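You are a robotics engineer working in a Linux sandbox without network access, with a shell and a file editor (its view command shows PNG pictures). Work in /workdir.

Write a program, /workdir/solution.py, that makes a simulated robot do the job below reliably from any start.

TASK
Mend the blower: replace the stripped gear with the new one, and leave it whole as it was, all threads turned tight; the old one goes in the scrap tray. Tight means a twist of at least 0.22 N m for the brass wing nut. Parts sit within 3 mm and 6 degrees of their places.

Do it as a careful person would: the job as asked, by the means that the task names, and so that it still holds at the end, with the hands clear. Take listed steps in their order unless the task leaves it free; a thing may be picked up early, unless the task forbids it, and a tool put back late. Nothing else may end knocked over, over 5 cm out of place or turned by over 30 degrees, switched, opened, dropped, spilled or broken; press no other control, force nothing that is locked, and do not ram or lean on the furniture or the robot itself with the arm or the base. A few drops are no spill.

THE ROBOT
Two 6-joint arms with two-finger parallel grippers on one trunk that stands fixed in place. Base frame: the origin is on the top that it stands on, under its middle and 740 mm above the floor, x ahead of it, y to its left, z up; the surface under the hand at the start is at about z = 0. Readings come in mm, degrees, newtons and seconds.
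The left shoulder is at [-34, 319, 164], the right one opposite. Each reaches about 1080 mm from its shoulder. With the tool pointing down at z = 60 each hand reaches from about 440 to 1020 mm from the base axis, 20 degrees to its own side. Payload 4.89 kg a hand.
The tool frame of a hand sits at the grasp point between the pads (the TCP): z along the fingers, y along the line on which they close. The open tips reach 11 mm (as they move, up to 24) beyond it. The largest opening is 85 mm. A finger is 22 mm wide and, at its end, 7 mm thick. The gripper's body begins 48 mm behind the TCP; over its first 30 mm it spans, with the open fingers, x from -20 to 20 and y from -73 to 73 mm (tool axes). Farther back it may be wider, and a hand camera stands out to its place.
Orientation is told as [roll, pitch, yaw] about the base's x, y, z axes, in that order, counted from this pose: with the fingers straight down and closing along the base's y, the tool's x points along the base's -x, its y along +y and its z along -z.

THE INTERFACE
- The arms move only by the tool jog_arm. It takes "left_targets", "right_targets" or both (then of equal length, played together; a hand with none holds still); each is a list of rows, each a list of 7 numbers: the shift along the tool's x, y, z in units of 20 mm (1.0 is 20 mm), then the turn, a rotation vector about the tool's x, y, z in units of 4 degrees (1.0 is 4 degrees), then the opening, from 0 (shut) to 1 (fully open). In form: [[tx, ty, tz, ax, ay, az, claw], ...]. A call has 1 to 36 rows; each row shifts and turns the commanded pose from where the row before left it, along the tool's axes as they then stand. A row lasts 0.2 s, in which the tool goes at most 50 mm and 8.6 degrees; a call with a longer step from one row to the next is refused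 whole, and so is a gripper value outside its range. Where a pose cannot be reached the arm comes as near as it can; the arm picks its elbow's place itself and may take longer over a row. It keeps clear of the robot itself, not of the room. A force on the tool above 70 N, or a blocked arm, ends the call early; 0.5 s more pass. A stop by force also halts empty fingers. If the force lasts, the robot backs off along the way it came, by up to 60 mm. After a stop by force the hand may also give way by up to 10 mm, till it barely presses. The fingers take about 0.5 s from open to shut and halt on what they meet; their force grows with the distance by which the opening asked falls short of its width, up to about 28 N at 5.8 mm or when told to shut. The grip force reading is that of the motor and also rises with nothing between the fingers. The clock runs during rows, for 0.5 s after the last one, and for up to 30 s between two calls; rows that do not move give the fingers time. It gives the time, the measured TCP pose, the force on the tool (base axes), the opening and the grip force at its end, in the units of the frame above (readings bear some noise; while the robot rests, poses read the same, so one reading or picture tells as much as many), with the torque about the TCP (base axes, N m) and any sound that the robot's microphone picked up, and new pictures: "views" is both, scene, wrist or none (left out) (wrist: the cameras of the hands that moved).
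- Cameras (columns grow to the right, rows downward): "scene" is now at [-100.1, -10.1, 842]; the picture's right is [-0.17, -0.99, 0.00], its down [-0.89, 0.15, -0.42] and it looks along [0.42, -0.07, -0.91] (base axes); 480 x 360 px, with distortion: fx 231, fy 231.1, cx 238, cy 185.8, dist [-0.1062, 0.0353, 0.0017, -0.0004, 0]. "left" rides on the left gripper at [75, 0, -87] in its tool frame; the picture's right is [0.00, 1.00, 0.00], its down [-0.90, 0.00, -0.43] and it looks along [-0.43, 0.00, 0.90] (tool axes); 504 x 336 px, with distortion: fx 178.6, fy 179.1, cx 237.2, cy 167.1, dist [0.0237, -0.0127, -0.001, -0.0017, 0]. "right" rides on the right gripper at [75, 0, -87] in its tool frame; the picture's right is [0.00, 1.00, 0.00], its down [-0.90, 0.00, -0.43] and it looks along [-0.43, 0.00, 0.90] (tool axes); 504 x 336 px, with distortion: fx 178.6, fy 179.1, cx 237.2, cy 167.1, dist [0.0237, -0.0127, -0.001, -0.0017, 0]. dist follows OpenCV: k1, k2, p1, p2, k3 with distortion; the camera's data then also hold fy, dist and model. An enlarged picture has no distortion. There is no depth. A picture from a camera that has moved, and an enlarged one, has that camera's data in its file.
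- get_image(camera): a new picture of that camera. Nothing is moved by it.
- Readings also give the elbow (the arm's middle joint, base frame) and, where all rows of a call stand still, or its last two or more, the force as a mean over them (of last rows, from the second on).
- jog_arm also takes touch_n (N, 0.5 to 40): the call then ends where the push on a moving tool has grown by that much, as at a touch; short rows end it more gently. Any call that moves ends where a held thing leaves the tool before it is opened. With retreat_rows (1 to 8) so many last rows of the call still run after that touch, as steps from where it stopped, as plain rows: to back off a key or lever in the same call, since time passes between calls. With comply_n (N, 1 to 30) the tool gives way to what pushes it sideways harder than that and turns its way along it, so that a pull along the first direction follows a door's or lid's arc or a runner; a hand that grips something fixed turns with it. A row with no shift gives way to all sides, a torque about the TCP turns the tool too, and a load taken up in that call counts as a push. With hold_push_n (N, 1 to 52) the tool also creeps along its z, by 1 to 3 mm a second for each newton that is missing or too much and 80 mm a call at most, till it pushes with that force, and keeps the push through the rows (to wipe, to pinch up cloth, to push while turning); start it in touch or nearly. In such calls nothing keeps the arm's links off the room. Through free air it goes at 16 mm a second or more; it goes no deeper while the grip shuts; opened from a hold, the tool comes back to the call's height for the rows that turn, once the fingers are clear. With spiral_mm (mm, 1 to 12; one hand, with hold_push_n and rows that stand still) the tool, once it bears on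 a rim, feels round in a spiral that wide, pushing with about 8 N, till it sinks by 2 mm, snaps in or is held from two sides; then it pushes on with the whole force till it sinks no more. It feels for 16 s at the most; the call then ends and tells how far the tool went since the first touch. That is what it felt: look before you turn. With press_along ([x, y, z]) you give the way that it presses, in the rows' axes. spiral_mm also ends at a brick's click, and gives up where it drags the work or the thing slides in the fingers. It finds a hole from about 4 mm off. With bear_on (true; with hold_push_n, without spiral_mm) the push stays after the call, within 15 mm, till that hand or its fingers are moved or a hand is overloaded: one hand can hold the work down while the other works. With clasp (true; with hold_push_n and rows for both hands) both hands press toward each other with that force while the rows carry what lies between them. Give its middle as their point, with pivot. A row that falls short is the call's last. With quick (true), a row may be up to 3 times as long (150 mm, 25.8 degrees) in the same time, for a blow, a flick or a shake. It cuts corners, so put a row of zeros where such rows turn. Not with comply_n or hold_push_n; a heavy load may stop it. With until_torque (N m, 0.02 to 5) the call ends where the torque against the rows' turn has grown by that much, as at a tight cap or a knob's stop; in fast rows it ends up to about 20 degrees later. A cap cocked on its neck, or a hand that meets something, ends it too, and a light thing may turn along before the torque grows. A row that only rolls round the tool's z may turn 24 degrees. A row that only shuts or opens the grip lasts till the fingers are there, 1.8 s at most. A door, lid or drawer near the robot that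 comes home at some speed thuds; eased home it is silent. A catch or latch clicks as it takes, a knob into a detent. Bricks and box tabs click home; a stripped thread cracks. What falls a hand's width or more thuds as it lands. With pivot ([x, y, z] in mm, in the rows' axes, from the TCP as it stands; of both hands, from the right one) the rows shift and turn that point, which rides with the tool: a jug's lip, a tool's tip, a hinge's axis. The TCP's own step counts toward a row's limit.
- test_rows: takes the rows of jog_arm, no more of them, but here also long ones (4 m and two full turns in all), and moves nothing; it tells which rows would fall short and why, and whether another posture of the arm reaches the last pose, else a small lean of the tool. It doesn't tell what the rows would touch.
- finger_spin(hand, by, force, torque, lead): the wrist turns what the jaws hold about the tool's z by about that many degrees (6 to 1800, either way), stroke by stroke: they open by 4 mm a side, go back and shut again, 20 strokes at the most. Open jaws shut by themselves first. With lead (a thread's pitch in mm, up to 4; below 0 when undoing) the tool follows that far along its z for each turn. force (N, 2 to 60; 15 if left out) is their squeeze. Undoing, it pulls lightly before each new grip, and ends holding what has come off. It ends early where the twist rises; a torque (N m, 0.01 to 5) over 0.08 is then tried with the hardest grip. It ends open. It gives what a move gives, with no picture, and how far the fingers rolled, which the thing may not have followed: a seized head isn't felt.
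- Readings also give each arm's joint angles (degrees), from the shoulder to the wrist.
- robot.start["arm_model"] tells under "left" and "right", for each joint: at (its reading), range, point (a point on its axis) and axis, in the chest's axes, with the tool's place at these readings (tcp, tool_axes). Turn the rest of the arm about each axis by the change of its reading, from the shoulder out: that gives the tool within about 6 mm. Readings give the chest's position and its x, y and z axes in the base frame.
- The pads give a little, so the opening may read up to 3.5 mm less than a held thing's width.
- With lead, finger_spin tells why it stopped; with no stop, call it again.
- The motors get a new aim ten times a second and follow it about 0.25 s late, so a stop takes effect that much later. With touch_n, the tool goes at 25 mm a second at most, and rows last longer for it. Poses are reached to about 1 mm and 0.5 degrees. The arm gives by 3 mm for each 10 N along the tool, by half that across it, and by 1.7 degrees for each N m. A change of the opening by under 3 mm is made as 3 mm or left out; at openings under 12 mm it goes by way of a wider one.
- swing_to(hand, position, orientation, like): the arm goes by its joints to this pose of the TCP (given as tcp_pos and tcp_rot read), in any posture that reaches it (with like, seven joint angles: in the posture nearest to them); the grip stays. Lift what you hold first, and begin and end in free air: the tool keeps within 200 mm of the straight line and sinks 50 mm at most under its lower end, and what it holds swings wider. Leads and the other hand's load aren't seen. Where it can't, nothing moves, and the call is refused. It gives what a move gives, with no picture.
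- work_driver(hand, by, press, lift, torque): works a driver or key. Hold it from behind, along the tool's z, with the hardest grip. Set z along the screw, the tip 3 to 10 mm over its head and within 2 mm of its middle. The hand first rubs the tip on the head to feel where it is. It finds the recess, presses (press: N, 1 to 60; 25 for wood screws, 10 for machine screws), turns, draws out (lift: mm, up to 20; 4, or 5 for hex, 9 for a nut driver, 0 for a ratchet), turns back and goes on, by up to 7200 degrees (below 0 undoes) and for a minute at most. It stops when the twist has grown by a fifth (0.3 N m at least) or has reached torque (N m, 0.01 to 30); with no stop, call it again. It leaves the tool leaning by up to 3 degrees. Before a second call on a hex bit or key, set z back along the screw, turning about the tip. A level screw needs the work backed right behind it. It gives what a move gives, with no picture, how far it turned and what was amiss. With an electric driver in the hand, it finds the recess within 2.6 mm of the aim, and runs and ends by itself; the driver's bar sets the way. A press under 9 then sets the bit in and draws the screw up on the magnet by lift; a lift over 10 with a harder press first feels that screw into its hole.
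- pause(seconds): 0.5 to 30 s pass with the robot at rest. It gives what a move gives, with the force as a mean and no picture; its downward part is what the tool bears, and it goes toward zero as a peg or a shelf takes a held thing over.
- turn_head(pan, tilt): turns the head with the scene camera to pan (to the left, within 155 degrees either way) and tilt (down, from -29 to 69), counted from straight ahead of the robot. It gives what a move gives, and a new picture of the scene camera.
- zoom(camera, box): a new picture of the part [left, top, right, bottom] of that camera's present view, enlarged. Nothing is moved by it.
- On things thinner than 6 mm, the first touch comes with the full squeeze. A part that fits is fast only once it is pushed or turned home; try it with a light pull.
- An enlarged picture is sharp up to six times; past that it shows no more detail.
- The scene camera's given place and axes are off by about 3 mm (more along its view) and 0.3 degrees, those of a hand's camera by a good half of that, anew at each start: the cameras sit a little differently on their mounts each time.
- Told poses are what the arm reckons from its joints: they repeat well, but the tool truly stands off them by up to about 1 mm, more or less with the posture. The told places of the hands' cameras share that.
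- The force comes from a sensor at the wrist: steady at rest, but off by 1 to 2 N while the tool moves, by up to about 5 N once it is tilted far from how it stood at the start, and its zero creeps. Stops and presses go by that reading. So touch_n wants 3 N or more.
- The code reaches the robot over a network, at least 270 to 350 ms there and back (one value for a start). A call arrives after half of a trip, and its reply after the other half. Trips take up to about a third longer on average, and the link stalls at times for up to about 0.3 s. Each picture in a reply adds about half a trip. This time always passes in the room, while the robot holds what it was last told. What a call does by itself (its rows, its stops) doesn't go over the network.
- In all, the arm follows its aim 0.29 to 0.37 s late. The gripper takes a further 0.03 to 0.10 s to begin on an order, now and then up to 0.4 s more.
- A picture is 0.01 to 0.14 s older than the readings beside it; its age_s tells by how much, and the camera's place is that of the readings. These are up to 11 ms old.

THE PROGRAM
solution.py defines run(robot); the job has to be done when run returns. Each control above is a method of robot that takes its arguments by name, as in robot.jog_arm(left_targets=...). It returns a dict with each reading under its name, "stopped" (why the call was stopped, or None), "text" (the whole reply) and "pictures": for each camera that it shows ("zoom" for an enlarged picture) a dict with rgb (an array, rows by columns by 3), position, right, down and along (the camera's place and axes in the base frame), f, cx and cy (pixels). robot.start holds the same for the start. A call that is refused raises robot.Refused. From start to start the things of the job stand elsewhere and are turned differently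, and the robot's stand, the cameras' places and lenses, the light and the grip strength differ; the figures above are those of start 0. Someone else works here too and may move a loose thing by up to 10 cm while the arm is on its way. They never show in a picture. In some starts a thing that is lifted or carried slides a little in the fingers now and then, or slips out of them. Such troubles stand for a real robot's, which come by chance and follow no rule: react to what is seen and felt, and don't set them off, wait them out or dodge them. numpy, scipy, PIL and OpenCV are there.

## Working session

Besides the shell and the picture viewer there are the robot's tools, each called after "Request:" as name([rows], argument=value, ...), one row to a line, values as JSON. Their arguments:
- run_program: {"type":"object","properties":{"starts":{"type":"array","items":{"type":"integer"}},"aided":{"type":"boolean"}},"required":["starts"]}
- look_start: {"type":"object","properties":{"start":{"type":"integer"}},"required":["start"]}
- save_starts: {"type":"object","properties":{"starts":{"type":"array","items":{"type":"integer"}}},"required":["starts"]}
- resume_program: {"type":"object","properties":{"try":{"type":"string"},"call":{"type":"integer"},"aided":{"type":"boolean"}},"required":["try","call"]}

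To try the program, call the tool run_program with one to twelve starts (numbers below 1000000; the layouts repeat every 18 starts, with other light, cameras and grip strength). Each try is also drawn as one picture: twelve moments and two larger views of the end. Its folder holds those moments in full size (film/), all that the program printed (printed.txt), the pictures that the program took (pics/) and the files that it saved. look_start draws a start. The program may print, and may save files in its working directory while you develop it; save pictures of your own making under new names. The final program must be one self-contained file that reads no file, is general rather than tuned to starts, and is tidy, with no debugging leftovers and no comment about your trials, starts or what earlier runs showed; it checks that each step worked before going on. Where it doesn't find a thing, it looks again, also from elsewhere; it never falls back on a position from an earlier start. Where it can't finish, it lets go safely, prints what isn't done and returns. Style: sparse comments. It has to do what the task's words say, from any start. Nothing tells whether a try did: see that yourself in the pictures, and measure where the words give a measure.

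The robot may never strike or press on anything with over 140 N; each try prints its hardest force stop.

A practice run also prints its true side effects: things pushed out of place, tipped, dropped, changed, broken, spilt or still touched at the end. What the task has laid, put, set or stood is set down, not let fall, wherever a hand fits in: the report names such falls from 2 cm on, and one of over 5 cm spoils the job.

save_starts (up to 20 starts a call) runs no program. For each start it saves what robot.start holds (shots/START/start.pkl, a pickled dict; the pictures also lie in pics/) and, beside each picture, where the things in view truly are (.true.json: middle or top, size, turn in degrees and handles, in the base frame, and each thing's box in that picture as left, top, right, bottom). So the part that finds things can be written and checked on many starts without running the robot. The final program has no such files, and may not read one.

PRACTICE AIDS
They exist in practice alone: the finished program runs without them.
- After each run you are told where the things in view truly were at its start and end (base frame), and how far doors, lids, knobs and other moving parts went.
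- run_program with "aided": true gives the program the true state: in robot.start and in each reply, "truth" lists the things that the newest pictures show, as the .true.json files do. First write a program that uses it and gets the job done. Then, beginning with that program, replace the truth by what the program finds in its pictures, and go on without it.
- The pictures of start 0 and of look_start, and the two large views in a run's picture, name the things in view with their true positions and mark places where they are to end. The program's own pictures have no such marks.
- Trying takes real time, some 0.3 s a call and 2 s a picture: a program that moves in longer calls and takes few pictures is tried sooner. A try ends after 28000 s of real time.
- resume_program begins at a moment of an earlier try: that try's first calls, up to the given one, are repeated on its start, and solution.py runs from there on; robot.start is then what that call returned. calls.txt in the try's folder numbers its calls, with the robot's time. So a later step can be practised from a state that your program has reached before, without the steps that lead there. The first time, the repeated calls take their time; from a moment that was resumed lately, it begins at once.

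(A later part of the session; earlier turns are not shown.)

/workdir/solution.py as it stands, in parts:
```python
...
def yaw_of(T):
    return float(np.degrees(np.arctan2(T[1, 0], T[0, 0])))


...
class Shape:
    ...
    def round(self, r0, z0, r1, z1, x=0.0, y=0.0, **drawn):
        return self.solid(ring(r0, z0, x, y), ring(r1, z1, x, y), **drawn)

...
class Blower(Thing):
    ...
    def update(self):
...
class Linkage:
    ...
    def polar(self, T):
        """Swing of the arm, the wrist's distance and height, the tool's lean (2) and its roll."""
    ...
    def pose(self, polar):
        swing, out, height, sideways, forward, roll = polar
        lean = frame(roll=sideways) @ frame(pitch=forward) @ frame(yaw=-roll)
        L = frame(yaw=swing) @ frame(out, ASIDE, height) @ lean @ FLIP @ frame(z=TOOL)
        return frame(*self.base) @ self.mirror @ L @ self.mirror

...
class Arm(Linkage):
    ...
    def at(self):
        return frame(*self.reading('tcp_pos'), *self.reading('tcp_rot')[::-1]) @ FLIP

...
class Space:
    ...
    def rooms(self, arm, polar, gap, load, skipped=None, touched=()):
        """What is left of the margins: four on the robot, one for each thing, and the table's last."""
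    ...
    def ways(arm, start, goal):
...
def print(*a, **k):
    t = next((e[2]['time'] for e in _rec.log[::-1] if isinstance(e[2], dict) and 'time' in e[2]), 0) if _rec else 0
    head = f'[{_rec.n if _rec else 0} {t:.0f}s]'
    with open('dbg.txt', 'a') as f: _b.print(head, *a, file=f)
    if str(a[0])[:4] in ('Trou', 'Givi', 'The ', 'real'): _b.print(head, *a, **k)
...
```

```bash
cd /workdir && for s in 202 205 215 214; do echo ==== $s; grep -v -e stroke -e '  sight' -e twist runs/016_start$s/dbg.txt | cut -c1-210 | head -75; done
```

```text
==== 202
[4 6s] find blower None [315. 146.] 104 -> [305. 146.] -144 0.36
[5 6s]   go left [ 36. 255. 685.] [ 45. 100. 763.   0.   0.   0.] 2 685
[7 11s]   go right [  36. -254.  685.] [ 45. 100. 763.   0.   0.   0.] 2 685
[9 14s] leaflet [ 556. -149.] -5 0.57
[11 17s] find scrap tray None [325. 427.] 64 -> [321. 422.] 90 0.39
[13 20s] find new gear None [ 208. -361.] 35 -> [ 211. -363.] 11 0.45
[13 20s] choose crank None ('right', 180, 0, 40)
[14 20s]   go right [267. 118. 228.] [  56.  560.  306.   -0.    0. -100.] 2 685
[17 27s]   go right [271. 113. 278.] [ 55. 557. 356.  -0.   0.   0.] 2 278
[20 32s]   go right [271. 114. 228.] [ 55. 558. 306.  -0.   0. 100.] 2 278
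[22 38s] mount right [-0.12  0.17  0.11  0.04 -0.06 -0.04] [0.42, 0.53, 0.39] [309.64 140.94   0.16] -144.24 0.04
[23 38s]   go right [262. 107. 237.] [ 56. 537. 315.  -1.  -3.  20.] 2 237
[26 42s]   on blower crank [-0.87 -0.29 -0.68  0.01  2.93  0.29] 0.52
[30 53s]   gripped crank 19.9 [-0.2  0.7  0.8] [-0.01  0.   -0.01] [0.22 0.14 0.16 0.19 0.06 0.16]
[33 57s]   held crank [-0.09 -0.93 -1.08  0.89  0.86  0.21] 0.52 5 -5 8 19.9
[34 57s]   go right [454. -39. 112.] [ 29. 504. 188.   1.  -6.  -1.] 2 235
[36 63s]   held crank [ 0.01 -0.08 -0.03 -0.14  0.01  0.09] 0.6 0 0 0 19.9
[37 69s]   laid crank 0.6
[40 72s] choose wing nut None ('right', 90, 0, 6)
[41 72s]   go right [310. 141. 214.] [ 53. 599. 292.  -0.  -0. 108.] 2 214
[44 77s]   on blower wing nut [-0.02  0.5  -8.17  1.3  -0.18 -0.13] 0.69
[51 99s]   gripped wing nut 41.6 [0.2 3.2 1.8] [ 0.01 -0.05 -0.03] [-0.45 -0.61 -1.24 -0.26 -0.17 -0.01]
[74 182s]   pull [-0.1  4.1  2.2] 7.0 [308.9 142.2 136.5]
[79 195s]   pull [0.4 4.9 0.1] 4.5 [309.3 142.2 136.7]
[84 208s]   pull [-0.4  2.5  3.2] 4.3 [309.2 141.7 139.2]
[89 221s]   pull [0.  4.2 0. ] 0.6 [309.3 141.2 139.4]
[93 226s]   held wing nut [-0.25 -0.65  7.09  1.94 -1.66 -0.7 ] 0.65 0 0 0 41.6
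[94 226s]   go right [580. 160. 119.] [ 38. 771. 197.   2.   1.   8.] 2 222
[96 231s]   held wing nut [-0.24 -0.2  -0.03  1.5   0.75 -4.06] 0.41 5 -5 8 41.3
[98 240s]   laid wing nut -0.0
[101 243s] choose cover None ('right', 180, 0, 0)
[102 243s]   go right [290. 127. 198.] [ 54. 578. 276.   0.  -0.  18.] 2 198
[109 260s]   gripped cover 25.9 [-0.7  1.8  0.1] [-0.04  0.14  0.02] [-0.49  0.21 -0.12  0.44 -0.26 -0.43]
[112 265s]   held cover [ 0.35 -1.11  0.04 -0.24  0.1   0.28] 0.69 0 0 0 25.9
[112 265s] Trouble: no clear way for the right arm.
[114 268s]   go right [ 79. 196. 116.] [ 76. 601. 194.  -0.  -0. -14.] 4 240
[116 277s]   laid cover 6.9
[119 280s] choose stripped gear scrap tray ('right', 180, 0, 0)
[120 280s]   go right [310. 141. 177.] [ 53. 599. 255.   0.  -0.  18.] 4 180
[127 297s]   gripped stripped gear 24.1 [-1.4  2.2  1.5] [ 0.   -0.05 -0.01] [-0.14  0.35 -0.12 -0.08  0.13  0.01]
[130 302s]   held stripped gear [ 2.13 -0.78 -1.61  0.28 -3.47 -0.22] 0.24 5 -5 8 24.1
[131 302s]   go right [324. 401. 126.] [ 62. 853. 203.   3.   1.  73.] 4 180
[133 308s]   held stripped gear [-2.21 -0.3   1.5  -0.27  2.73  0.38] 0.36 0 0 0 24.1
[137 318s]   in tray 0.1
[140 322s] choose new gear blower ('left', 220, 0, 53)
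[141 322s]   go right [  36. -254.  685.] [ 45. 100. 763.   0.   0.   0.] 2 685
[143 329s]   go left [ 211. -363.  105.] [  69.  786.  183.   -0.    0. -100.] 2 685
[146 336s]   go left [ 261. -368.  155.] [ 66. 802. 233.  -0.   0.  -0.] 2 155
[149 342s]   go left [ 262. -370.  105.] [ 66. 804. 183.  -0.   0. 100.] 2 156
[151 347s] mount left [-1.03 -0.08  1.49  0.32  0.37  0.37] [0.5, 0.51, 0.51] [ 212.44 -367.79    0.5 ] 11.49 0.08
[152 347s]   go left [ 212. -368.  124.] [ 69. 792. 202.  -0.   0. -59.] 2 124
[159 364s]   gripped new gear 24.1 [0.  0.5 1. ] [-0.06 -0.01  0.  ] [ 0.17 -0.4   0.19  0.07 -0.1   0.15]
[161 367s]   held new gear [ 0.32 -0.37 -0.24 -0.22 -0.26  0.01] 0.47 0 0 0 24.1
[162 367s]   go left [310. 142. 177.] [ 27. 348. 255.   0.  -0.  62.] 4 180
[164 374s]   held new gear [ 0.06 -0.04 -0.27 -0.05  0.51  0.04] 0.48 0 0 0 24.1
[167 386s]   lowered new gear 0.33 [-0.1  0.3 -1.1] [-0.01 -0.03 -0.02] [ 0.06 -0.44 -0.32  0.04 -0.02  0.21]
[171 389s]   on blower new gear [ -0.08  -0.34  -0.18  -0.44  -0.16 -40.51] 0.37
[171 389s] choose cover blower ('right', 180, 0, 27)
[172 389s]   go left [ 36. 255. 685.] [ 45. 100. 763.   0.   0.   0.] 2 685
[174 395s]   go right [ 79. 197. 116.] [ 76. 602. 194.  -0.  -0. -14.] 2 685
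[185 419s]   gripped cover 25.9 [-0.7 -0.3  1.2] [0.25 0.16 0.02] [-0.13 -0.37 -0.7   0.12 -0.43  0.24]
[187 421s]   held cover [ 0.21 -1.07  0.66  0.02  0.26  0.03] 0.71 0 0 0 25.9
[187 421s] Trouble: no clear way for the right arm.
[189 426s]   go right [ 79. 196. 117.] [ 76. 601. 195.   0.  -0. -14.] 6 201
[191 433s]   laid cover 27.8
[194 436s] choose cover blower ('right', 180, 0, 4)
[195 436s]   go right [ 77. 192. 116.] [ 76. 598. 194.  -0.   0. -14.] 2 145
[204 453s]   gripped cover 25.9 [-0.6  0.4  0. ] [ 0.19 -0.13  0.  ] [-0.05  0.25 -0.29 -0.3  -0.   -0.32]
[206 455s]   held cover [-0.61 -1.05  0.26  0.26 -0.21  0.24] 0.74 0 0 0 25.9
[206 455s] Trouble: no clear way for the right arm.
[207 460s] Trouble: no clear way for the right arm.
[208 463s] Trouble: no clear way for the right arm.
[208 463s] Trouble: no clear way for the right arm.
[208 463s] Trouble: no clear way for the right arm.
[208 463s] Giving up, as no clear way for the right arm. Not done: put on the cover, tighten the wing nut, put on the crank.
==== 205
[4 7s] find blower None [ 195. -166.] 104 -> [ 197. -205.] -77 0.43
[5 7s]   go right [  36. -255.  685.] [ 45. 100. 763.   0.   0.   0.] 2 685
[7 13s] leaflet [ 417. -432.] -9 0.43
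[9 16s] find scrap tray None [181. 268.] 64 -> [179. 267.] 90 0.28
[11 19s] find new gear None [ 267. -529.] 35 -> [ 269. -531.] 8 0.41
[11 19s] choose crank None ('left', 0, 0, 40)
[12 19s]   go left [ 208. -252.  228.] [  66.  674.  306.   -0.    0. -100.] 2 685
[15 27s]   go left [ 206. -249.  278.] [ 66. 672. 356.  -0.   0.  -0.] 2 278
[18 32s]   go left [ 206. -250.  228.] [ 66. 673. 306.  -0.   0. 100.] 2 278
[20 38s] mount left [ 0.12 -1.29 -2.92 -0.12 -0.01 -0.  ] [0.47, 0.55, 0.35] [ 195.39 -202.25   -0.51] -77.07 0.03
[21 38s]   go left [ 209. -260.  236.] [ 67. 696. 314.  -1.   3. -10.] 2 236
[24 44s]   on blower crank [ 0.22  0.21 -0.23 -0.17  2.69 -0.05] 0.63
[29 57s]   gripped crank 20.0 [ 0.1 -0.4  0.5] [ 0.01 -0.03  0.03] [-0.17 -0.35  0.02  0.04  0.09 -0.18]
[32 62s]   held crank [-0.35  0.03  0.36  0.01  0.12  0.33] 0.58 0 0 0 20.0
[33 62s]   go left [365. -60. 113.] [ 43. 573. 191.   1.   5.  14.] 2 237
[35 66s]   held crank [-0.2  -0.04 -0.04  0.02  0.6  -0.06] 0.55 0 0 0 20.0
[38 75s]   laid crank -0.4
[41 79s] choose wing nut None ('left', 90, 0, 6)
[42 79s]   go left [ 196. -202.  214.] [ 66. 622. 292.  -0.   0.  78.] 2 214
[45 84s]   on blower wing nut [ 0.05  0.32 -7.88  1.46 -0.09  0.07] 0.65
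[51 100s]   gripped wing nut 41.6 [-0.1  0.7  0.7] [-0.29 -0.02  0.02] [-0.08 -0.22 -0.26  0.22 -0.35 -0.15]
[76 194s]   pull [-2.9 -3.7  0.4] 4.5 [ 194.7 -202.8  136.3]
[81 207s]   pull [-2.5 -0.5  0.5] 0.9 [ 195.3 -202.6  138.7]
[85 213s]   held wing nut [-0.8   0.09  0.87  0.29 -1.03 -3.28] 0.6 0 0 0 42.0
[86 213s]   go left [379.  60. 113.] [ 32. 467. 191.  -0.   1.  -1.] 2 222
[88 218s]   held wing nut [-0.32 -0.1   0.31 -0.17  0.24 -0.04] 0.57 0 0 0 42.0
[91 227s]   laid wing nut -1.0
[94 231s] choose cover None ('left', 0, 0, 0)
[95 231s]   go left [ 201. -225.  198.] [ 66. 647. 276.  -0.   0. -11.] 2 198
[101 247s]   gripped cover 26.0 [-0.5 -0.3  0.4] [-0.41  0.17  0.12] [ 0.15 -0.24  0.12 -0.01 -0.05  0.1 ]
[102 249s] Trouble: the cover has slipped out.
[104 255s] choose cover None ('left', 0, 0, 0)
[105 255s]   go left [ 201. -226.  198.] [ 66. 647. 276.   0.   0. -11.] 2 232
[110 266s]   gripped cover 26.0 [-1.3  2.8  9.3] [0.26 0.01 0.04] [-0.05 -0.24 -0.58 -0.01 -0.02  0.57]
[113 272s]   held cover [ 0.07 -0.12  0.45  0.11 -0.43 -0.16] 0.63 0 0 0 26.0
[114 272s]   go left [504. 200. 116.] [ 11. 479. 195.  -0.   0.  11.] 4 240
[116 280s]   held cover [-0.11 -0.03  0.2  -0.07  0.17 -0.  ] 0.67 0 0 0 26.0
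[118 288s]   laid cover -0.2
[121 292s] choose stripped gear scrap tray ('right', 180, 0, 43)
[122 292s]   go left [ 36. 254. 685.] [ 45. 100. 763.   0.   0.   0.] 2 685
[124 298s]   go right [ 198. -211.  186.] [  24.  212.  264.   -0.    0. -100.] 2 685
[127 304s]   go right [ 196. -211.  236.] [ 25. 211. 314.  -0.   0.  -0.] 2 236
[130 309s]   go right [ 196. -210.  186.] [ 25. 211. 264.  -0.   0. 100.] 2 237
[132 314s] mount right [-0.64 -0.51 -0.86 -0.13  0.05  0.01] [0.35, 0.37, 0.4] [ 194.69 -202.22   -0.49] -77.18 0.11
[133 314s]   go right [ 195. -202.  177.] [ 27. 218. 255.   0.  -0. -76.] 4 240
[141 337s]   gripped stripped gear 24.1 [-1.   0.1  1.2] [-0.03 -0.05  0.01] [-0.18  0.22 -0.79 -0.08  0.13 -0.11]
[144 343s]   held stripped gear [ 1.05  0.5   0.69 -0.2  -0.63  0.16] 0.27 5 -5 8 24.1
[145 343s]   go right [180. 268. 128.] [ 69. 689. 206.  -0.   1.  -1.] 4 180
[147 352s]   held stripped gear [ 0.58  0.01 -0.47  0.08 -0.55  0.02] 0.29 5 -5 8 24.1
[150 363s]   in tray 0.5
[153 367s] choose new gear blower ('right', 320, 8, 45)
[153 367s] Trouble: no clear way for the right arm.
[155 374s] choose new gear blower ('right', 320, 8, 45)
[155 374s] Trouble: no clear way for the right arm.
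[157 379s] choose new gear blower ('right', 320, 8, 45)
[157 379s] Trouble: no clear way for the right arm.
[158 381s] choose new gear blower ('right', 320, 8, 45)
[158 381s] Trouble: no clear way for the right arm.
[159 383s] choose new gear blower ('right', 320, 8, 45)
[159 383s] Trouble: no clear way for the right arm.
[160 385s] choose new gear blower ('right', 320, 8, 45)
[160 385s] Trouble: no clear way for the right arm.
[160 385s] Giving up, as no clear way for the right arm. Not done: put on the new gear, put on the cover, tighten the wing nut, put on the crank.
[161 385s]   go right [  36. -255.  685.] [ 45. 100. 763.   0.   0.   0.] 2 685
[162 391s] real 608 cpu 26
==== 215
[4 6s] find blower None [195. -65.] 104 -> [219. -85.] -37 0.37
[5 6s]   go left [ 36. 254. 685.] [ 45. 100. 763.   0.   0.   0.] 2 685
[7 11s]   go right [  36. -255.  685.] [ 45. 100. 763.   0.   0.   0.] 2 685
[9 15s] leaflet [430. -19.] 50 0.41
[11 18s] find scrap tray None [  8. 173.] 64 -> [ 10. 171.] 29 0.48
[13 21s] find new gear None [ 382. -206.] 35 -> [ 387. -204.] 20 0.48
[13 21s] choose crank None ('left', 0, 0, 40)
[14 21s]   go left [ 257. -114.  228.] [  56.  553.  306.   -0.    0. -100.] 2 685
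[17 29s]   go left [ 264. -116.  278.] [ 56. 557. 356.  -0.   0.  -0.] 2 278
[20 34s]   go left [ 260. -113.  228.] [ 56. 553. 306.  -0.   0. 100.] 2 278
[22 39s] mount left [-0.65  0.72  1.83 -0.32 -0.   -0.12] [0.47, 0.56, 0.42] [223.91 -87.11   0.79] -37.47 0.03
[23 39s]   go left [ 271. -123.  238.] [ 55. 578. 315.   1.   3.  18.] 2 237
[26 44s]   on blower crank [ 0.11  0.3   0.41 -0.16  2.5   0.01] 0.66
[30 56s]   gripped crank 20.0 [-1.1 -0.7  0.3] [ 0.15 -0.07  0.01] [-0.32  0.02 -0.14 -0.27  0.22 -0.14]
[33 60s]   held crank [ 0.5  -0.23  0.27  0.09 -0.27  0.14] 0.68 0 0 0 20.0
[34 60s]   go left [ 240. -286.  113.] [ 65. 739. 190.   0.   6.   5.] 2 237
[36 64s]   held crank [ 0.08  0.03 -0.03  0.    0.13  0.02] 0.66 0 0 0 20.0
[38 72s]   laid crank 0.8
[41 76s] choose wing nut None ('left', 90, 0, 6)
[42 76s]   go left [224. -87. 214.] [ 58. 516. 292.   0.  -0. 110.] 4 214
[45 81s]   on blower wing nut [-0.    0.36 -7.7   1.26 -0.23 -0.14] 0.72
[52 104s]   gripped wing nut 41.6 [-1.3  0.4  2.8] [ 0.12 -0.1   0.  ] [-0.42 -0.08 -0.77  0.17 -0.08  0.05]
[75 197s]   pull [1.9 2.5 0.4] 5.5 [224.7 -86.1 137.2]
[80 210s]   pull [2.1 2.6 0. ] 5.0 [224.6 -86.2 137.7]
[85 223s]   pull [2.2 2.  0.5] 2.6 [223.8 -86.8 140. ]
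[89 228s]   held wing nut [ 1.03 -0.1   0.5   0.18 -3.12 -3.49] 0.67 0 0 0 42.0
[90 228s]   go left [  61. -181.  113.] [ 77. 598. 190.   1.   3.  13.] 2 223
[92 233s]   held wing nut [-0.14 -0.03  0.1  -0.09  0.19 -0.07] 0.67 0 0 0 42.0
[93 239s]   laid wing nut 0.5
[96 243s] choose cover None ('left', 0, 0, 0)
[97 243s]   go left [ 243. -102.  199.] [ 57. 536. 277.  -0.  -0.  19.] 2 199
[105 261s]   gripped cover 26.0 [-1.  -0.4  1.5] [ 0.17 -0.22  0.05] [ 0.08  0.25 -0.53 -0.13  0.16 -0.44]
[108 266s]   held cover [ 0.59 -0.37 -0.06  0.05 -0.52 -0.01] 0.66 0 0 0 26.0
[108 266s] Trouble: no clear way for the left arm.
[109 270s] Trouble: no clear way for the left arm.
[109 270s] Trouble: no clear way for the left arm.
[109 270s] Trouble: no clear way for the left arm.
[109 270s] Trouble: no clear way for the left arm.
[109 270s] Trouble: no clear way for the left arm.
[109 270s] Giving up, as no clear way for the left arm. Not done: take off the cover, scrap the stripped gear, put on the new gear, put on the cover, tighten the wing nut, put on the crank.
[113 282s]   go left [ 36. 254. 685.] [ 45. 100. 763.   0.   0.   0.] 2 685
[114 286s] real 491 cpu 14
==== 214
[4 6s] find blower None [ 183. -187.] 104 -> [ 200. -217.] -35 0.46
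[5 6s]   go right [  36. -255.  685.] [ 45. 100. 763.   0.   0.   0.] 2 685
[7 13s] leaflet [ 501. -253.] -15 0.51
[9 16s] find scrap tray None [270.  74.] 64 -> [268.  73.] 33 0.31
[11 19s] find new gear None [ 354. -345.] 35 -> [ 361. -339.] 4 0.51
[11 19s] choose crank None ('left', 0, 0, 40)
[12 19s]   go left [ 239. -244.  228.] [  64.  675.  306.   -0.    0. -100.] 2 685
[15 27s]   go left [ 241. -242.  278.] [ 63. 673. 356.  -0.   0.  -0.] 2 278
[18 32s]   go left [ 241. -244.  228.] [ 64. 675. 306.  -0.   0. 100.] 2 278
[20 37s] mount left [ 0.32  0.11 -0.01  0.14  0.21  0.11] [0.5, 0.54, 0.41] [ 202.79 -215.62    0.  ] -34.91 0.01
[21 37s]   go left [ 251. -249.  237.] [ 62. 693. 315.   1.   3.  28.] 2 237
[24 42s]   on blower crank [ 0.04  0.23 -0.01 -0.45  2.85 -0.15] 0.69
[29 54s]   gripped crank 19.9 [-0.1  0.9  0.6] [-0.06 -0.03  0.03] [-0.4  -0.2  -0.05 -0.07 -0.06  0.19]
[31 58s] Trouble: the crank has slipped out.
[33 59s]   go left [ 285. -273.  290.] [ 61. 716. 368.  -0.   0.  -0.] 2 290
[36 62s] find crank left [ 285. -273.] 128 -> [ 424. -317.] 170 0.2
[37 62s]   go left [ 36. 255. 685.] [ 45. 100. 763.   0.   0.   0.] 2 685
[40 72s]   go left [ 292. -279.  290.] [ 61. 725. 368.  -0.   0.  -0.] 2 686
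[43 78s] find crank left [ 292. -279.] 128 -> [ 424. -316.] 165 0.27
[44 78s]   go left [ 36. 255. 685.] [ 45. 100. 763.   0.   0.   0.] 2 685
[47 89s] find crank None [280.  40.] 128 -> [185.  82.] -55 0.26
[48 89s] find crank None [ 280. -140.] 128 -> [241.   7.] 123 0.26
[49 89s] find crank None [460.  40.] 128 -> [533. -92.] -100 0.2
[50 89s] find crank None [100.  40.] 128 -> [ 1. 14.] 175 0.31
[51 89s] find crank None [ 460. -140.] 128 -> [541. -60.] -99 0.2
[52 89s] find crank None [280. 220.] 128 -> [198.  73.] -56 0.29
[53 89s] find crank None [ 100. -140.] 128 -> [18. 12.] 174 0.26
[54 89s] find crank None [460. 220.] 128 -> [299. 138.] -55 0.21
[55 89s] find crank None [100. 220.] 128 -> [184.  82.] -55 0.28
[56 89s] find crank None [ 280. -320.] 128 -> [ 231. -313.] 143 0.25
[57 89s] find crank None [640.  40.] 128 -> [796.  58.] 85 0.21
[58 89s] find crank None [ 460. -320.] 128 -> [ 439. -439.] 68 0.22
[59 89s] find crank None [ 640. -140.] 128 -> [ 761. -191.] 47 0.19
[60 89s] find crank None [ 100. -320.] 128 -> [ 252. -326.] 145 0.3
[61 89s] find crank None [-80.  40.] 128 -> [-44.  18.] 174 0.32
[61 89s] choose wing nut None ('left', 270, 0, 31)
[62 89s]   go left [ 203. -216.  214.] [ 65. 637. 292.   0.   0. -59.] 2 683
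[65 150s]   on blower wing nut [ 0.16 -0.38 -8.17 -1.22 -0.29  0.  ] 0.72
[71 166s]   gripped wing nut 41.6 [-3.7  1.1  1.2] [-0.11 -0.09  0.04] [ 0.09 -0.37 -0.56 -0.05 -0.26 -0.16]
[96 264s]   pull [0.7 2.7 1.4] 4.7 [ 202.5 -215.5  136.7]
[101 276s]   pull [-2.1  1.7  0.2] 0.7 [ 202.5 -215.8  139.4]
[105 282s]   held wing nut [-0.69 -0.25  1.06 -0.05 -0.89  2.14] 0.72 0 0 0 41.6
[106 282s]   go left [360. -59. 113.] [ 44. 553. 191.  -0.   1. -14.] 2 222
[108 286s]   held wing nut [-0.28 -0.02  0.29 -0.1   0.36  0.13] 0.64 0 0 0 41.6
[109 292s]   laid wing nut -0.9
[112 296s] choose cover None ('left', 0, 0, 0)
[113 296s]   go left [ 222. -230.  198.] [ 64. 656. 276.   0.  -0.  30.] 4 198
[118 310s]   gripped cover 26.0 [1.  0.1 0.6] [-0.22 -0.07  0.09] [-0.35 -0.08 -0.21  0.02 -0.11 -0.21]
[121 316s]   held cover [ 0.58 -0.39  0.04 -0.08 -0.16  0.1 ] 0.69 0 0 0 26.0
[122 316s]   go left [524. 118. 116.] [ 19. 538. 194.   0.   0. -11.] 4 240
[124 323s]   held cover [-0.08 -0.05  0.04 -0.01 -0.01  0.04] 0.76 0 0 0 26.0
[125 325s] Trouble: the cover has slipped out.
[128 331s]   go left [521. 120. 290.] [ 19. 533. 368.  -0.   0.  -0.] 2 290
[131 333s] find cover left [519. 120.] 74 -> [503. 130.] -30 0.82
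[131 333s] choose stripped gear scrap tray ('left', 0, 0, 0)
[132 333s]   go left [ 203. -216.  177.] [ 65. 638. 255.  -0.   0.  31.] 2 291
[138 352s]   gripped stripped gear 23.9 [1.  1.2 0.5] [-0.01 -0.05  0.03] [-0.41  0.02 -0.46  0.2  -0.13 -0.05]
[141 358s]   held stripped gear [ 0.54 -0.22  0.04 -0.04 -0.08  0.43] 0.32 0 0 0 23.9
[142 358s]   go left [250.  61. 127.] [ 43. 384. 206.   0.   0.  -3.] 4 180
[144 363s]   held stripped gear [ 0.08 -0.02  0.02 -0.02 -0.33 -0.05] 0.34 0 0 0 23.9
[148 373s]   in tray 0.3
[151 377s] choose new gear blower ('left', 280, 0, 1)
[152 377s]   go left [ 361. -339.  123.] [ 59. 806. 202.  -0.   0. -17.] 4 130
[160 394s]   gripped new gear 23.9 [-0.1  0.9  0.1] [-0.07 -0.06  0.03] [-0.12 -0.08 -0.54 -0.08  0.02  0.24]
[162 397s]   held new gear [ 0.81 -0.2   0.47  0.1  -0.67 -0.11] 0.53 0 0 0 23.9
[163 397s]   go left [ 204. -216.  178.] [ 65. 641. 256.   0.   1.  31.] 4 240
[165 402s]   held new gear [ 0.18 -0.01 -0.42 -0.03  0.21 -0.  ] 0.52 0 0 0 23.9
[170 416s]   lowered new gear 1.04 [ 0.1 -0.1 -1.6] [0.02 0.   0.03] [ 0.08 -0.26 -1.04 -0.33 -0.   -0.36]
[174 420s]   on blower new gear [ 0.22  0.21  0.07 -0.1  -0.25 80.54] 0.46
[174 420s] choose cover blower ('left', 0, 0, 0)
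[175 420s]   go left [524. 118. 116.] [ 19. 537. 194.  -0.   0. -11.] 4 180
[179 435s] Trouble: the cover is not where it was.
[182 440s]   go left [521. 120. 290.] [ 19. 533. 368.  -0.   0.  -0.] 2 290
[185 443s] find cover left [486. 171.] 74 -> [469. 183.] -28 0.8
[185 443s] choose cover blower ('left', 0, 0, 1)
```

```bash
cd /workdir && cat > dev/state.py <<'EOF'
"""state(run, n): replay a run with its own solution.py until call n+1 would be made; gives (namespace, job)."""
import os, io, contextlib, numpy as np
class Halt(BaseException): pass
def state(d, n, hook=None):
    os.makedirs('/tmp/h',exist_ok=True); cwd=os.getcwd(); os.chdir('/tmp/h')
    src=open(f'/workdir/runs/{d}/solution.py').read()
    G={}; exec(src,G); G['REPLAY']=(f'/workdir/runs/{d}/log.pkl',n)
    box={}
    init=G['Job'].__init__
    def init2(self,r): init(self,r); box['job']=self
    G['Job'].__init__=init2
    if hook: hook(G,box)
    class R:
        class Refused(Exception): pass
        start=None
        def __getattr__(s,k): raise Halt()
    G['_pk']=type('P',(),dict(load=staticmethod(__import__('pickle').load),dump=staticmethod(lambda *a:None)))
    try:
        with contextlib.redirect_stdout(io.StringIO()): G['run'](R())
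    except Halt: pass
    os.chdir(cwd)
    return G, box['job']
EOF
cat > dev/t_why.py <<'EOF'
import sys, numpy as np, itertools
from state import *
np.set_printoptions(precision=1, suppress=True, linewidth=200)
d,n=sys.argv[1],int(sys.argv[2])
def hook(G,box):
    go=G['Space'].go
    def go2(self,arm,goal,pace=30.):
        try: return go(self,arm,goal,pace)
        except G['Stuck']:
            if G['_rec'].n>=n:
                box['job'].fail=(arm,goal); raise Halt()
            raise
    G['Space'].go=go2
G,J=state(d,n,hook); globals().update({k:v for k,v in G.items() if k[0]!='_' and k not in('print','run')})
arm,goal=J.fail; S=J.space
names=['self','fing','mast','other']+[t.name for t in J.things]+['table']
print(names)
for t in J.things: print(t.name, None if t.pose is None else (t.pose[:3,3], round(yaw_of(t.pose))))
start=arm.polar(arm.at); g=arm.polar(goal)
st=(arm.gap if arm.held else max(arm.gap, arm.opening), arm.load, arm.held)
print('start',arm.at[:3,3],start,S.rooms(arm,start,*st)); print('goal',goal[:3,3],g,S.rooms(arm,g,*st))
first,last=S.rooms(arm,start,*st),S.rooms(arm,g,*st); least=np.minimum(0,np.minimum(first,last)-1)
for way in S.ways(arm,start,g):
    out=[]
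    for k,(a,b) in enumerate(zip(way,way[1:])):
        R=np.array([S.rooms(arm,a+(b-a)*t,*st) for t in np.linspace(0,1,15)]).min(0)
        bad=np.nonzero(R[:-1]<least[:-1])[0]
        if len(bad): out.append((k,'unreach' if R[0]<=-1000 else [(names[i],round(R[i])) for i in bad]))
    print([np.round(w[1:3]).tolist() for w in way[1:-1]],out)
EOF
cd dev; python t_why.py 016_start202 112; python t_why.py 016_start205 153;  python t_why.py 016_start215 108
```

```text
['self', 'fing', 'mast', 'other', 'blower', 'scrap tray', 'leaflet', 'new gear', 'stripped gear', 'cover', 'wing nut', 'crank', 'table']
blower (array([310.01, 141.28,  -0.06]), -144)
scrap tray (array([321.37, 422.48,  -0.2 ]), 90)
leaflet (array([ 555.51, -148.8 ,    0.1 ]), -5)
new gear (array([ 210.87, -362.68,   -0.03]), 11)
stripped gear (array([310.01, 141.23,  53.94]), -144)
cover (array([310.  , 141.2 ,  81.94]), -144)
wing nut (array([578.8 , 157.99,  -0.3 ]), 115)
crank (array([457.6 , -38.04,   0.85]), -150)
start [290.3 127.  196.7] [ 54.35 578.42 274.69  -0.54  -0.03  18.15] [ 337.68  392.02  160.34  216.89   17.4   197.15  239.64  158.1    72.08 1000.    223.44  190.23  278.42]
goal [ 78.89 196.34 115.88] [ 75.79 601.34 193.88  -0.21  -0.15 -14.49] [ 341.87  423.2    43.84   14.99   62.11  170.62  447.9   168.66  143.82 1000.    432.74  304.99  106.13]
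[] [(0, [('blower', -7)])]
[[578.0, 275.0], [601.0, 208.0]] [(1, [('blower', -4)])]
[[578.0, 275.0], [601.0, 258.0]] [(1, [('other', -8)]), (2, [('other', -8)])]
[[578.0, 318.0], [601.0, 318.0]] [(2, [('other', -8)])]
[[578.0, 408.0], [601.0, 408.0]] [(2, [('other', -8)])]
[[578.0, 508.0], [601.0, 508.0]] [(1, [('other', -8)]), (2, [('other', -8)])]
[[578.0, 275.0], [420.0, 275.0], [420.0, 208.0], [601.0, 208.0]] [(2, [('mast', -69)]), (3, [('mast', -70)])]
[[578.0, 275.0], [600.0, 275.0], [600.0, 208.0], [601.0, 208.0]] [(2, [('blower', -4)])]
[[578.0, 275.0], [320.0, 275.0], [320.0, 208.0], [601.0, 208.0]] [(2, [('mast', -74)]), (3, [('mast', -72)])]
[[578.0, 318.0], [420.0, 318.0], [420.0, 318.0], [601.0, 318.0]] [(2, [('mast', -33)]), (3, [('mast', -33)]), (4, [('other', -8)])]
[[578.0, 318.0], [600.0, 318.0], [600.0, 318.0], [601.0, 318.0]] [(4, [('other', -8)])]
[[578.0, 318.0], [320.0, 318.0], [320.0, 318.0], [601.0, 318.0]] [(2, [('mast', -50)]), (3, [('mast', -50)]), (4, [('other', -8)])]
[[578.0, 408.0], [420.0, 408.0], [420.0, 408.0], [601.0, 408.0]] [(2, [('mast', -13)]), (3, [('mast', -13)]), (4, [('other', -8)])]
[[578.0, 408.0], [600.0, 408.0], [600.0, 408.0], [601.0, 408.0]] [(4, [('other', -8)])]
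[[578.0, 408.0], [320.0, 408.0], [320.0, 408.0], [601.0, 408.0]] [(2, [('mast', -32)]), (3, [('mast', -32)]), (4, [('other', -8)])]
[[578.0, 508.0], [420.0, 508.0], [420.0, 508.0], [601.0, 508.0]] [(3, [('other', -8)]), (4, [('other', -8)])]
[[578.0, 508.0], [600.0, 508.0], [600.0, 508.0], [601.0, 508.0]] [(2, [('other', -8)]), (3, [('other', -8)]), (4, [('other', -8)])]
[[578.0, 508.0], [320.0, 508.0], [320.0, 508.0], [601.0, 508.0]] [(2, [('mast', -11)]), (3, [('mast', -11), ('other', -8)]), (4, [('other', -8)])]
['self', 'fing', 'mast', 'other', 'blower', 'scrap tray', 'leaflet', 'new gear', 'stripped gear', 'cover', 'wing nut', 'crank', 'table']
blower (array([ 194.51, -202.29,   -0.17]), -77)
scrap tray (array([177.1 , 270.15,  -0.01]), 90)
leaflet (array([ 416.75, -431.99,    0.03]), -9)
new gear (array([ 269.21, -531.32,   -0.  ]), 8)
stripped gear (array([177.6 , 269.55,   4.43]), -110)
cover (array([480.58, 200.19,   0.28]), 0)
wing nut (array([380.03,  60.2 ,  -0.28]), -120)
crank (array([363.28, -58.87,   0.67]), -30)
start [178.6 270.9 128.1] [ 69.32 693.84 206.34  -0.22   1.3   -0.79] [350.4  494.44  73.57  30.65 136.43  78.2  369.57 231.78  70.51 225.98 256.97 342.74 209.18]
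goal [ 272.12 -533.1   124.77] [-57.76 238.96 200.72  -3.55   7.17 -26.44] [ 43.26 100.62 110.18 311.11   9.53 494.83 129.04  71.1  526.33 496.61 377.83 280.14 129.15]
[] [(0, [('blower', -5), ('leaflet', -19)])]
[[694.0, 208.0], [239.0, 208.0]] [(1, [('blower', -5), ('leaflet', -18)])]
[[694.0, 258.0], [239.0, 258.0]] [(1, [('blower', -5), ('leaflet', -1)])]
[[694.0, 318.0], [239.0, 318.0]] [(1, [('blower', -5)])]
[[694.0, 408.0], [239.0, 408.0]] [(1, [('blower', -5)])]
[[694.0, 508.0], [239.0, 508.0]] [(1, [('blower', -5)])]
[[694.0, 208.0], [420.0, 208.0], [420.0, 208.0], [239.0, 208.0]] [(1, [('mast', -35)]), (2, [('mast', -35), ('blower', -5), ('leaflet', -19)])]
[[694.0, 208.0], [600.0, 208.0], [600.0, 208.0], [239.0, 208.0]] [(2, [('blower', -5), ('leaflet', -35)])]
[[694.0, 208.0], [320.0, 208.0], [320.0, 208.0], [239.0, 208.0]] [(1, [('mast', -55)]), (2, [('mast', -25), ('blower', -5)])]
[[694.0, 318.0], [420.0, 318.0], [420.0, 318.0], [239.0, 318.0]] [(2, [('blower', -5)])]
[[694.0, 318.0], [600.0, 318.0], [600.0, 318.0], [239.0, 318.0]] [(2, [('blower', -5), ('leaflet', -21)])]
[[694.0, 318.0], [320.0, 318.0], [320.0, 318.0], [239.0, 318.0]] [(2, [('blower', -5)])]
[[694.0, 408.0], [420.0, 408.0], [420.0, 408.0], [239.0, 408.0]] [(2, [('blower', -5)])]
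[[694.0, 408.0], [600.0, 408.0], [600.0, 408.0], [239.0, 408.0]] [(2, [('blower', -5)])]
[[694.0, 408.0], [320.0, 408.0], [320.0, 408.0], [239.0, 408.0]] [(2, [('blower', -5)])]
[[694.0, 508.0], [420.0, 508.0], [420.0, 508.0], [239.0, 508.0]] [(2, [('blower', -5)])]
[[694.0, 508.0], [600.0, 508.0], [600.0, 508.0], [239.0, 508.0]] [(2, [('blower', -5)])]
[[694.0, 508.0], [320.0, 508.0], [320.0, 508.0], [239.0, 508.0]] [(2, [('blower', -5)])]
['self', 'fing', 'mast', 'other', 'blower', 'scrap tray', 'leaflet', 'new gear', 'stripped gear', 'cover', 'wing nut', 'crank', 'table']
blower (array([223.93, -86.77,   0.59]), -37)
scrap tray (array([ 10.01, 171.13,  -0.09]), 29)
leaflet (array([430.41, -19.04,   0.06]), 50)
new gear (array([ 386.78, -203.57,   -0.01]), 20)
stripped gear (array([223.89, -86.71,  54.59]), -37)
cover (array([223.88, -86.69,  82.59]), -37)
wing nut (array([  60.07, -180.57,   -0.12]), 30)
crank (array([ 240.49, -284.33,    1.06]), -60)
start [ 242.8 -100.9  198.4] [ 56.62 536.4  276.5   -0.03   0.22  19.62] [ 319.02  353.4   100.31  209.47   19.23  125.37  174.7   149.35   73.2  1000.    172.69  167.72  285.46]
goal [-263.79  357.39  115.78] [145.18 303.66 193.87  -0.1    0.51  -4.84] [ 107.23  133.63  214.43  521.    371.1   196.99  346.27  683.6   497.68 1000.    556.24  708.    134.07]
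[] [(0, [('mast', -69)])]
[[536.0, 276.0], [304.0, 208.0]] [(1, [('mast', -71)])]
[[536.0, 276.0], [304.0, 258.0]] [(1, [('mast', -72)])]
[[536.0, 318.0], [304.0, 318.0]] [(1, [('mast', -83)])]
[[536.0, 408.0], [304.0, 408.0]] [(1, [('mast', -86)])]
[[536.0, 508.0], [304.0, 508.0]] [(1, [('mast', -77)])]
[[536.0, 276.0], [420.0, 276.0], [420.0, 208.0], [304.0, 208.0]] [(2, [('mast', -87)])]
[[536.0, 276.0], [600.0, 276.0], [600.0, 208.0], [304.0, 208.0]] [(2, [('mast', -69), ('other', -41)])]
[[536.0, 276.0], [320.0, 276.0], [320.0, 208.0], [304.0, 208.0]] [(2, [('mast', -64)])]
[[536.0, 318.0], [420.0, 318.0], [420.0, 318.0], [304.0, 318.0]] [(2, [('mast', -85)])]
[[536.0, 318.0], [600.0, 318.0], [600.0, 318.0], [304.0, 318.0]] [(2, [('mast', -71), ('other', -22)])]
[[536.0, 318.0], [320.0, 318.0], [320.0, 318.0], [304.0, 318.0]] [(2, [('mast', -45)])]
[[536.0, 408.0], [420.0, 408.0], [420.0, 408.0], [304.0, 408.0]] [(2, [('mast', -80)])]
[[536.0, 408.0], [600.0, 408.0], [600.0, 408.0], [304.0, 408.0]] [(2, [('mast', -72)])]
[[536.0, 408.0], [320.0, 408.0], [320.0, 408.0], [304.0, 408.0]] [(2, [('mast', -42)])]
[[536.0, 508.0], [420.0, 508.0], [420.0, 508.0], [304.0, 508.0]] [(2, [('mast', -73)])]
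[[536.0, 508.0], [600.0, 508.0], [600.0, 508.0], [304.0, 508.0]] [(2, [('mast', -64), ('other', -53)])]
[[536.0, 508.0], [320.0, 508.0], [320.0, 508.0], [304.0, 508.0]] [(2, [('mast', -30)])]
```

```bash
cd /workdir && for s in 016_start199 016_start211 016_start204 015_start194; do echo ==== $s; grep -v -e stroke -e twist runs/$s/dbg.txt | cut -c1-170 | grep -B4 -A9 Trouble; done; grep -h Trouble runs/015*/dbg.txt; grep -h twists runs/016*/dbg.txt
```

```text
==== 016_start199
[81 220s]   pull [ 0.5 -0.3 -0.3] 0.8 [ 315.2 -103.2  138.8]
[85 225s]   held wing nut [-0.09  0.59  0.56  0.1  -0.64 -2.12] 0.5 5 -5 8 41.6
[86 225s]   go left [ 500. -221.  113.] [ 45. 768. 191.   0.   1.  43.] 4 222
[88 231s]   held wing nut [ 0.18 -0.03 -0.11 -0.03 -0.29 -0.01] 0.49 5 -5 8 41.6
[89 236s] Trouble: the wing nut has slipped out.
[92 242s]   go left [ 501. -220.  290.] [ 46. 766. 368.  -0.   0.  -0.] 2 290
[95 244s] find wing nut left [ 505. -218.] 29 -> [ 506. -218.] 57 0.65
[95 244s] choose cover None ('left', 0, 0, 0)
[96 244s]   go left [ 332. -120.  198.] [ 51. 590. 276.  -0.   0.   4.] 2 290
[98 250s]   sight blower [-0.53  0.02  0.45 -0.07 -0.06 -0.07] 0.55
[102 260s]   gripped cover 25.9 [0.3 0.8 0.1] [-0.28 -0.05  0.01] [-0.18 -0.05 -0.15  0.1  -0.15  0.11]
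[105 265s]   held cover [-0.26  0.38 -0.25 -0.27  0.12 -0.07] 0.6 0 0 0 25.9
[106 265s]   go left [ 102. -203.  116.] [ 74. 609. 194.   0.  -0.  14.] 4 240
[108 271s]   held cover [ 0.13 -0.05  6.75  0.04 -0.38  0.11] 0.65 0 0 0 25.9
--
[115 284s]   go left [ 315. -102.  178.] [ 51. 566. 256.  -0.  -0.   5.] 2 178
[117 288s]   sight blower [ 0.29 -0.32 -0.03 -0.01  0.11  0.05] 0.35
[121 299s]   gripped stripped gear 24.0 [0.3 0.5 2.9] [ 0.05  0.13 -0.02] [ 0.42  0.01 -0.26 -0.1   0.13 -0.04]
[124 304s]   held stripped gear [-0.45  0.4   0.09 -0.32 -0.41  0.13] 0.18 5 -5 8 24.0
[124 304s] Trouble: the stripped gear has slid in the fingers.
[126 310s]   go left [ 320. -280.  123.] [ 59. 735. 202.  -0.   0.  89.] 4 241
[128 320s]   laid stripped gear 0.6
[131 324s]   sight stripped gear [ 0.43  0.86  0.01  0.   -0.01 -0.33] 0.26
[131 324s] choose stripped gear scrap tray ('left', 180, 0, 10)
[132 324s]   go left [ 320. -279.  123.] [ 59. 734. 202.  -0.   0. -91.] 2 124
[134 332s]   sight stripped gear [ 0.3  -0.13  0.07  0.    0.03  0.03] 0.35
[137 338s]   sight stripped gear [-0.05 -0.11  0.3   0.01 -0.01  0.06] 0.28
[141 346s]   gripped stripped gear 24.0 [0.7 0.7 0.4] [-0.08  0.11  0.  ] [-0.24 -0.75 -0.93 -0.01  0.01  0.16]
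[143 348s]   held stripped gear [ 1.28  0.42  0.27 -0.31 -0.61 -0.15] 0.28 5 -5 8 24.0
==== 016_start211
[155 358s]   sight new gear [-0.24 -0.31  0.06  0.01 -0.03 -0.05] 0.5
[157 363s]   gripped new gear 24.0 [-0.2  0.7  0.2] [-0.04  0.02 -0.01] [ 0.26 -0.61  0.06  0.29 -0.06 -0.1 ]
[159 366s]   held new gear [-0.56  0.37 -0.3  -0.06 -0.2   0.22] 0.51 0 0 0 24.0
[160 366s]   go left [262. 131. 178.] [ 27. 312. 254.   8.   0. -92.] 4 240
[161 369s] Trouble: the new gear has slipped out.
[163 371s]   go left [ 252. -203.  290.] [ 61. 638. 368.  -0.   0.  -0.] 2 290
[166 374s] find new gear left [ 231. -240.] 35 -> [ 233. -244.] -5 0.45
[166 374s] choose new gear blower ('left', 300, 0, 4)
[167 374s]   go left [ 233. -244.  123.] [ 64. 673. 202.  -0.  -0.  -0.] 2 290
[169 379s]   sight new gear [ 0.27  0.04 -0.17 -0.01  0.   -0.12] 0.49
[171 384s]   sight new gear [ 0.01 -0.08 -0.14  0.01  0.    0.01] 0.48
[173 388s]   gripped new gear 24.0 [ 0.6 -0.5  0.1] [0.02 0.06 0.01] [-0.53 -0.33 -0.49  0.09  0.01  0.01]
[175 391s]   held new gear [-0.04  0.32  0.24 -0.09 -0.42 -0.04] 0.57 0 0 0 24.0
[176 391s]   go left [260. 128. 178.] [ 34. 329. 256.  -0.   0. -85.] 4 240
==== 016_start204
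[127 288s]   in tray 0.9
[130 291s]   sight scrap tray [ 0.86  0.29 -0.17 -0.02  0.23 -0.13] 0.54
[130 291s] choose new gear blower ('left', 260, 0, 42)
[131 291s]   go right [  36. -255.  685.] [ 45. 100. 763.   0.   0.   0.] 2 685
[132 298s] Trouble: the right hand did not arrive: it fell short.
[133 299s] choose new gear blower ('left', 260, 0, 42)
[134 299s]   go left [ 166. -284.  105.] [  71.  699.  183.   -0.    0. -100.] 2 684
[136 306s]   sight new gear [-0.15 -1.9   0.27  0.01  0.06  0.04] 0.51
[137 306s]   go left [ 166. -286.  155.] [ 71. 701. 233.  -0.   0.   0.] 2 155
[139 311s]   sight new gear [-0.6  -0.33 -0.14 -0.07 -0.06  0.1 ] 0.41
[140 311s]   go left [ 165. -287.  105.] [ 71. 702. 183.  -0.   0.  70.] 2 155
[142 315s]   sight new gear [ 0.28 -0.17  0.24  0.05 -0.06 -0.03] 0.45
[142 315s] mount left [-0.5   0.58  0.98  0.14  0.21  0.11] [0.52, 0.45, 0.48] [ 165.4  -286.45    0.38] -0.31 0.07
[143 315s]   go left [ 165. -286.  124.] [ 71. 701. 202.  -0.  -0. -30.] 2 124
==== 015_start194
[165 375s]   go left [444. 117. 116.] [ 22. 471. 194.   0.  -0.  -8.] 2 176
[167 382s]   sight cover [ 0.05 -0.11  0.04  0.   -0.    0.02] 0.78
[169 387s]   sight cover [-0.13  0.11 -0.12  0.   -0.11  0.01] 0.73
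[173 394s]   gripped cover 26.1 [0.1 0.1 1.1] [ 0.04 -0.49  0.  ] [-0.03 -0.44 -0.24 -0.09 -0.24  0.05]
[174 396s] Trouble: the cover has slipped out.
[177 402s]   go left [440. 119. 290.] [ 22. 466. 368.  -0.   0.  -0.] 2 290
[180 404s] find cover left [441. 122.] 74 -> [425. 132.] -29 0.79
[180 404s] choose cover blower ('left', 0, 0, 0)
[181 404s]   go left [446. 120. 116.] [ 22. 471. 194.  -0.  -0.  -8.] 2 290
[183 410s]   sight cover [-0.6   0.38  0.11 -0.01 -0.07 -0.06] 0.78
[185 416s]   sight cover [-0.66 -0.14 -0.    0.    0.   -2.02] 0.0
[185 416s] Trouble: the cover is not where it was.
[188 422s]   go left [442. 122. 290.] [ 22. 466. 368.  -0.   0.  -0.] 2 290
[191 425s] find cover left [457. 197.] 74 -> [441. 209.] -28 0.73
[191 425s] choose cover blower ('left', 0, 0, 1)
[192 425s]   go left [462. 197. 116.] [ 12. 440. 194.  -0.  -0. -16.] 2 290
[194 431s]   sight cover [-0.7   0.07 -0.03 -0.   -0.03 -0.11] 0.78
[197 438s]   sight cover [-0.31 -0.   -0.05  0.   -0.11  0.  ] 0.74
[203 447s]   gripped cover 26.1 [-0.3 -0.2  0.6] [-0.02 -0.18 -0.04] [ 0.12 -0.27 -0.61  0.4  -0.25  0.04]
[205 450s]   held cover [ 0.26  0.12  0.42 -0.24  0.03  0.02] 0.77 0 0 0 26.1
[206 450s]   go left [ 286. -124.  198.] [ 54. 573. 276.   0.  -0.  18.] 2 198
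--
[291 668s]   go left [345. -40. 113.] [ 43. 545. 190.   1.   5.  14.] 2 214
[293 676s]   sight crank [ 0.05 -0.37 -0.22 -0.02  0.05  0.08] 0.6
[296 682s]   sight crank [ 0.12  0.17 -0.01  0.    0.01 -0.02] 0.6
[298 687s]   gripped crank 19.9 [-1.  -0.2  0.8] [ 0.09 -0.09  0.  ] [ 0.06 -0.31  0.12  0.1   0.18  0.01]
[299 688s] Trouble: the crank has slipped out.
[302 694s]   go left [379. -60. 290.] [ 43. 561. 368.  -0.   0.  -0.] 2 290
[305 697s] find crank left [379. -60.] 128 -> [343. -40.] -30 0.47
[305 697s] choose crank blower ('left', 0, 0, 1)
[306 697s]   go left [346. -41. 113.] [ 43. 546. 190.   1.   5.  14.] 2 290
[308 705s]   sight crank [-0.78  0.27  0.    0.01 -0.01 -0.01] 0.58
[311 712s]   sight crank [ 0.05 -0.19 -0.06 -0.01  0.01  0.14] 0.58
[315 719s]   gripped crank 19.9 [-0.4  0.   0.6] [-0.02 -0.01  0.  ] [ 0.28  0.4   1.05 -0.09  0.6   0.02]
[317 721s]   held crank [ 0.46  0.15 -1.   -0.08 -0.45 -0.06] 0.61 0 0 0 19.9
[318 721s]   go left [ 239. -245.  236.] [ 64. 677. 314.   0.   0.  27.] 2 236
[174 396s] Trouble: the cover has slipped out.
[185 416s] Trouble: the cover is not where it was.
[299 688s] Trouble: the crank has slipped out.
[269 607s] Trouble: the wing nut does not get tight.
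[294 653s] Trouble: the wing nut does not get tight.
[319 698s] Trouble: the wing nut does not get tight.
[344 743s] Trouble: the wing nut does not get tight.
[372 791s] Trouble: the wing nut does not get tight.
[398 838s] Trouble: the wing nut does not get tight.
[253 589s]   twists [ 0.    0.   -0.01 -0.01  0.02  0.01  0.    0.01  0.01  0.11  0.52  0.54] -0.01 22.8
[253 610s]   twists [ 0.   -0.01 -0.01 -0.01  0.    0.11  0.16  0.15  0.29  0.32  0.33] 0.01 20.1
[271 667s]   twists [ 0.   -0.01  0.    0.01  0.13  0.15  0.26  0.29  0.33  0.36] 0.0 20.0
[259 616s]   twists [ 0.   -0.02 -0.04 -0.03  0.01  0.11 -0.01 -0.02 -0.01 -0.04  0.52  0.51] 0.01 22.9
[257 579s]   twists [ 0.    0.   -0.01 -0.02  0.09  0.14  0.23  0.29  0.34  0.38] 0.02 20.3
[264 608s]   twists [0.   0.01 0.01 0.01 0.02 0.02 0.04 0.02 0.03 0.11 0.   0.12 0.55 0.67] -0.01 23.6
[268 640s]   twists [ 0.   -0.02  0.01 -0.01  0.03  0.11  0.17  0.19  0.19  0.26  0.33  0.33] 0.0 20.8
[288 671s]   twists [0.   0.02 0.04 0.03 0.04 0.01 0.04 0.13 0.02 0.03 0.01 0.04 0.01 0.17 0.32 0.61] -0.02 23.6
[279 677s]   twists [ 0.    0.   -0.02 -0.01  0.    0.1  -0.02  0.01  0.22  0.35  0.38] 0.03 20.3
```

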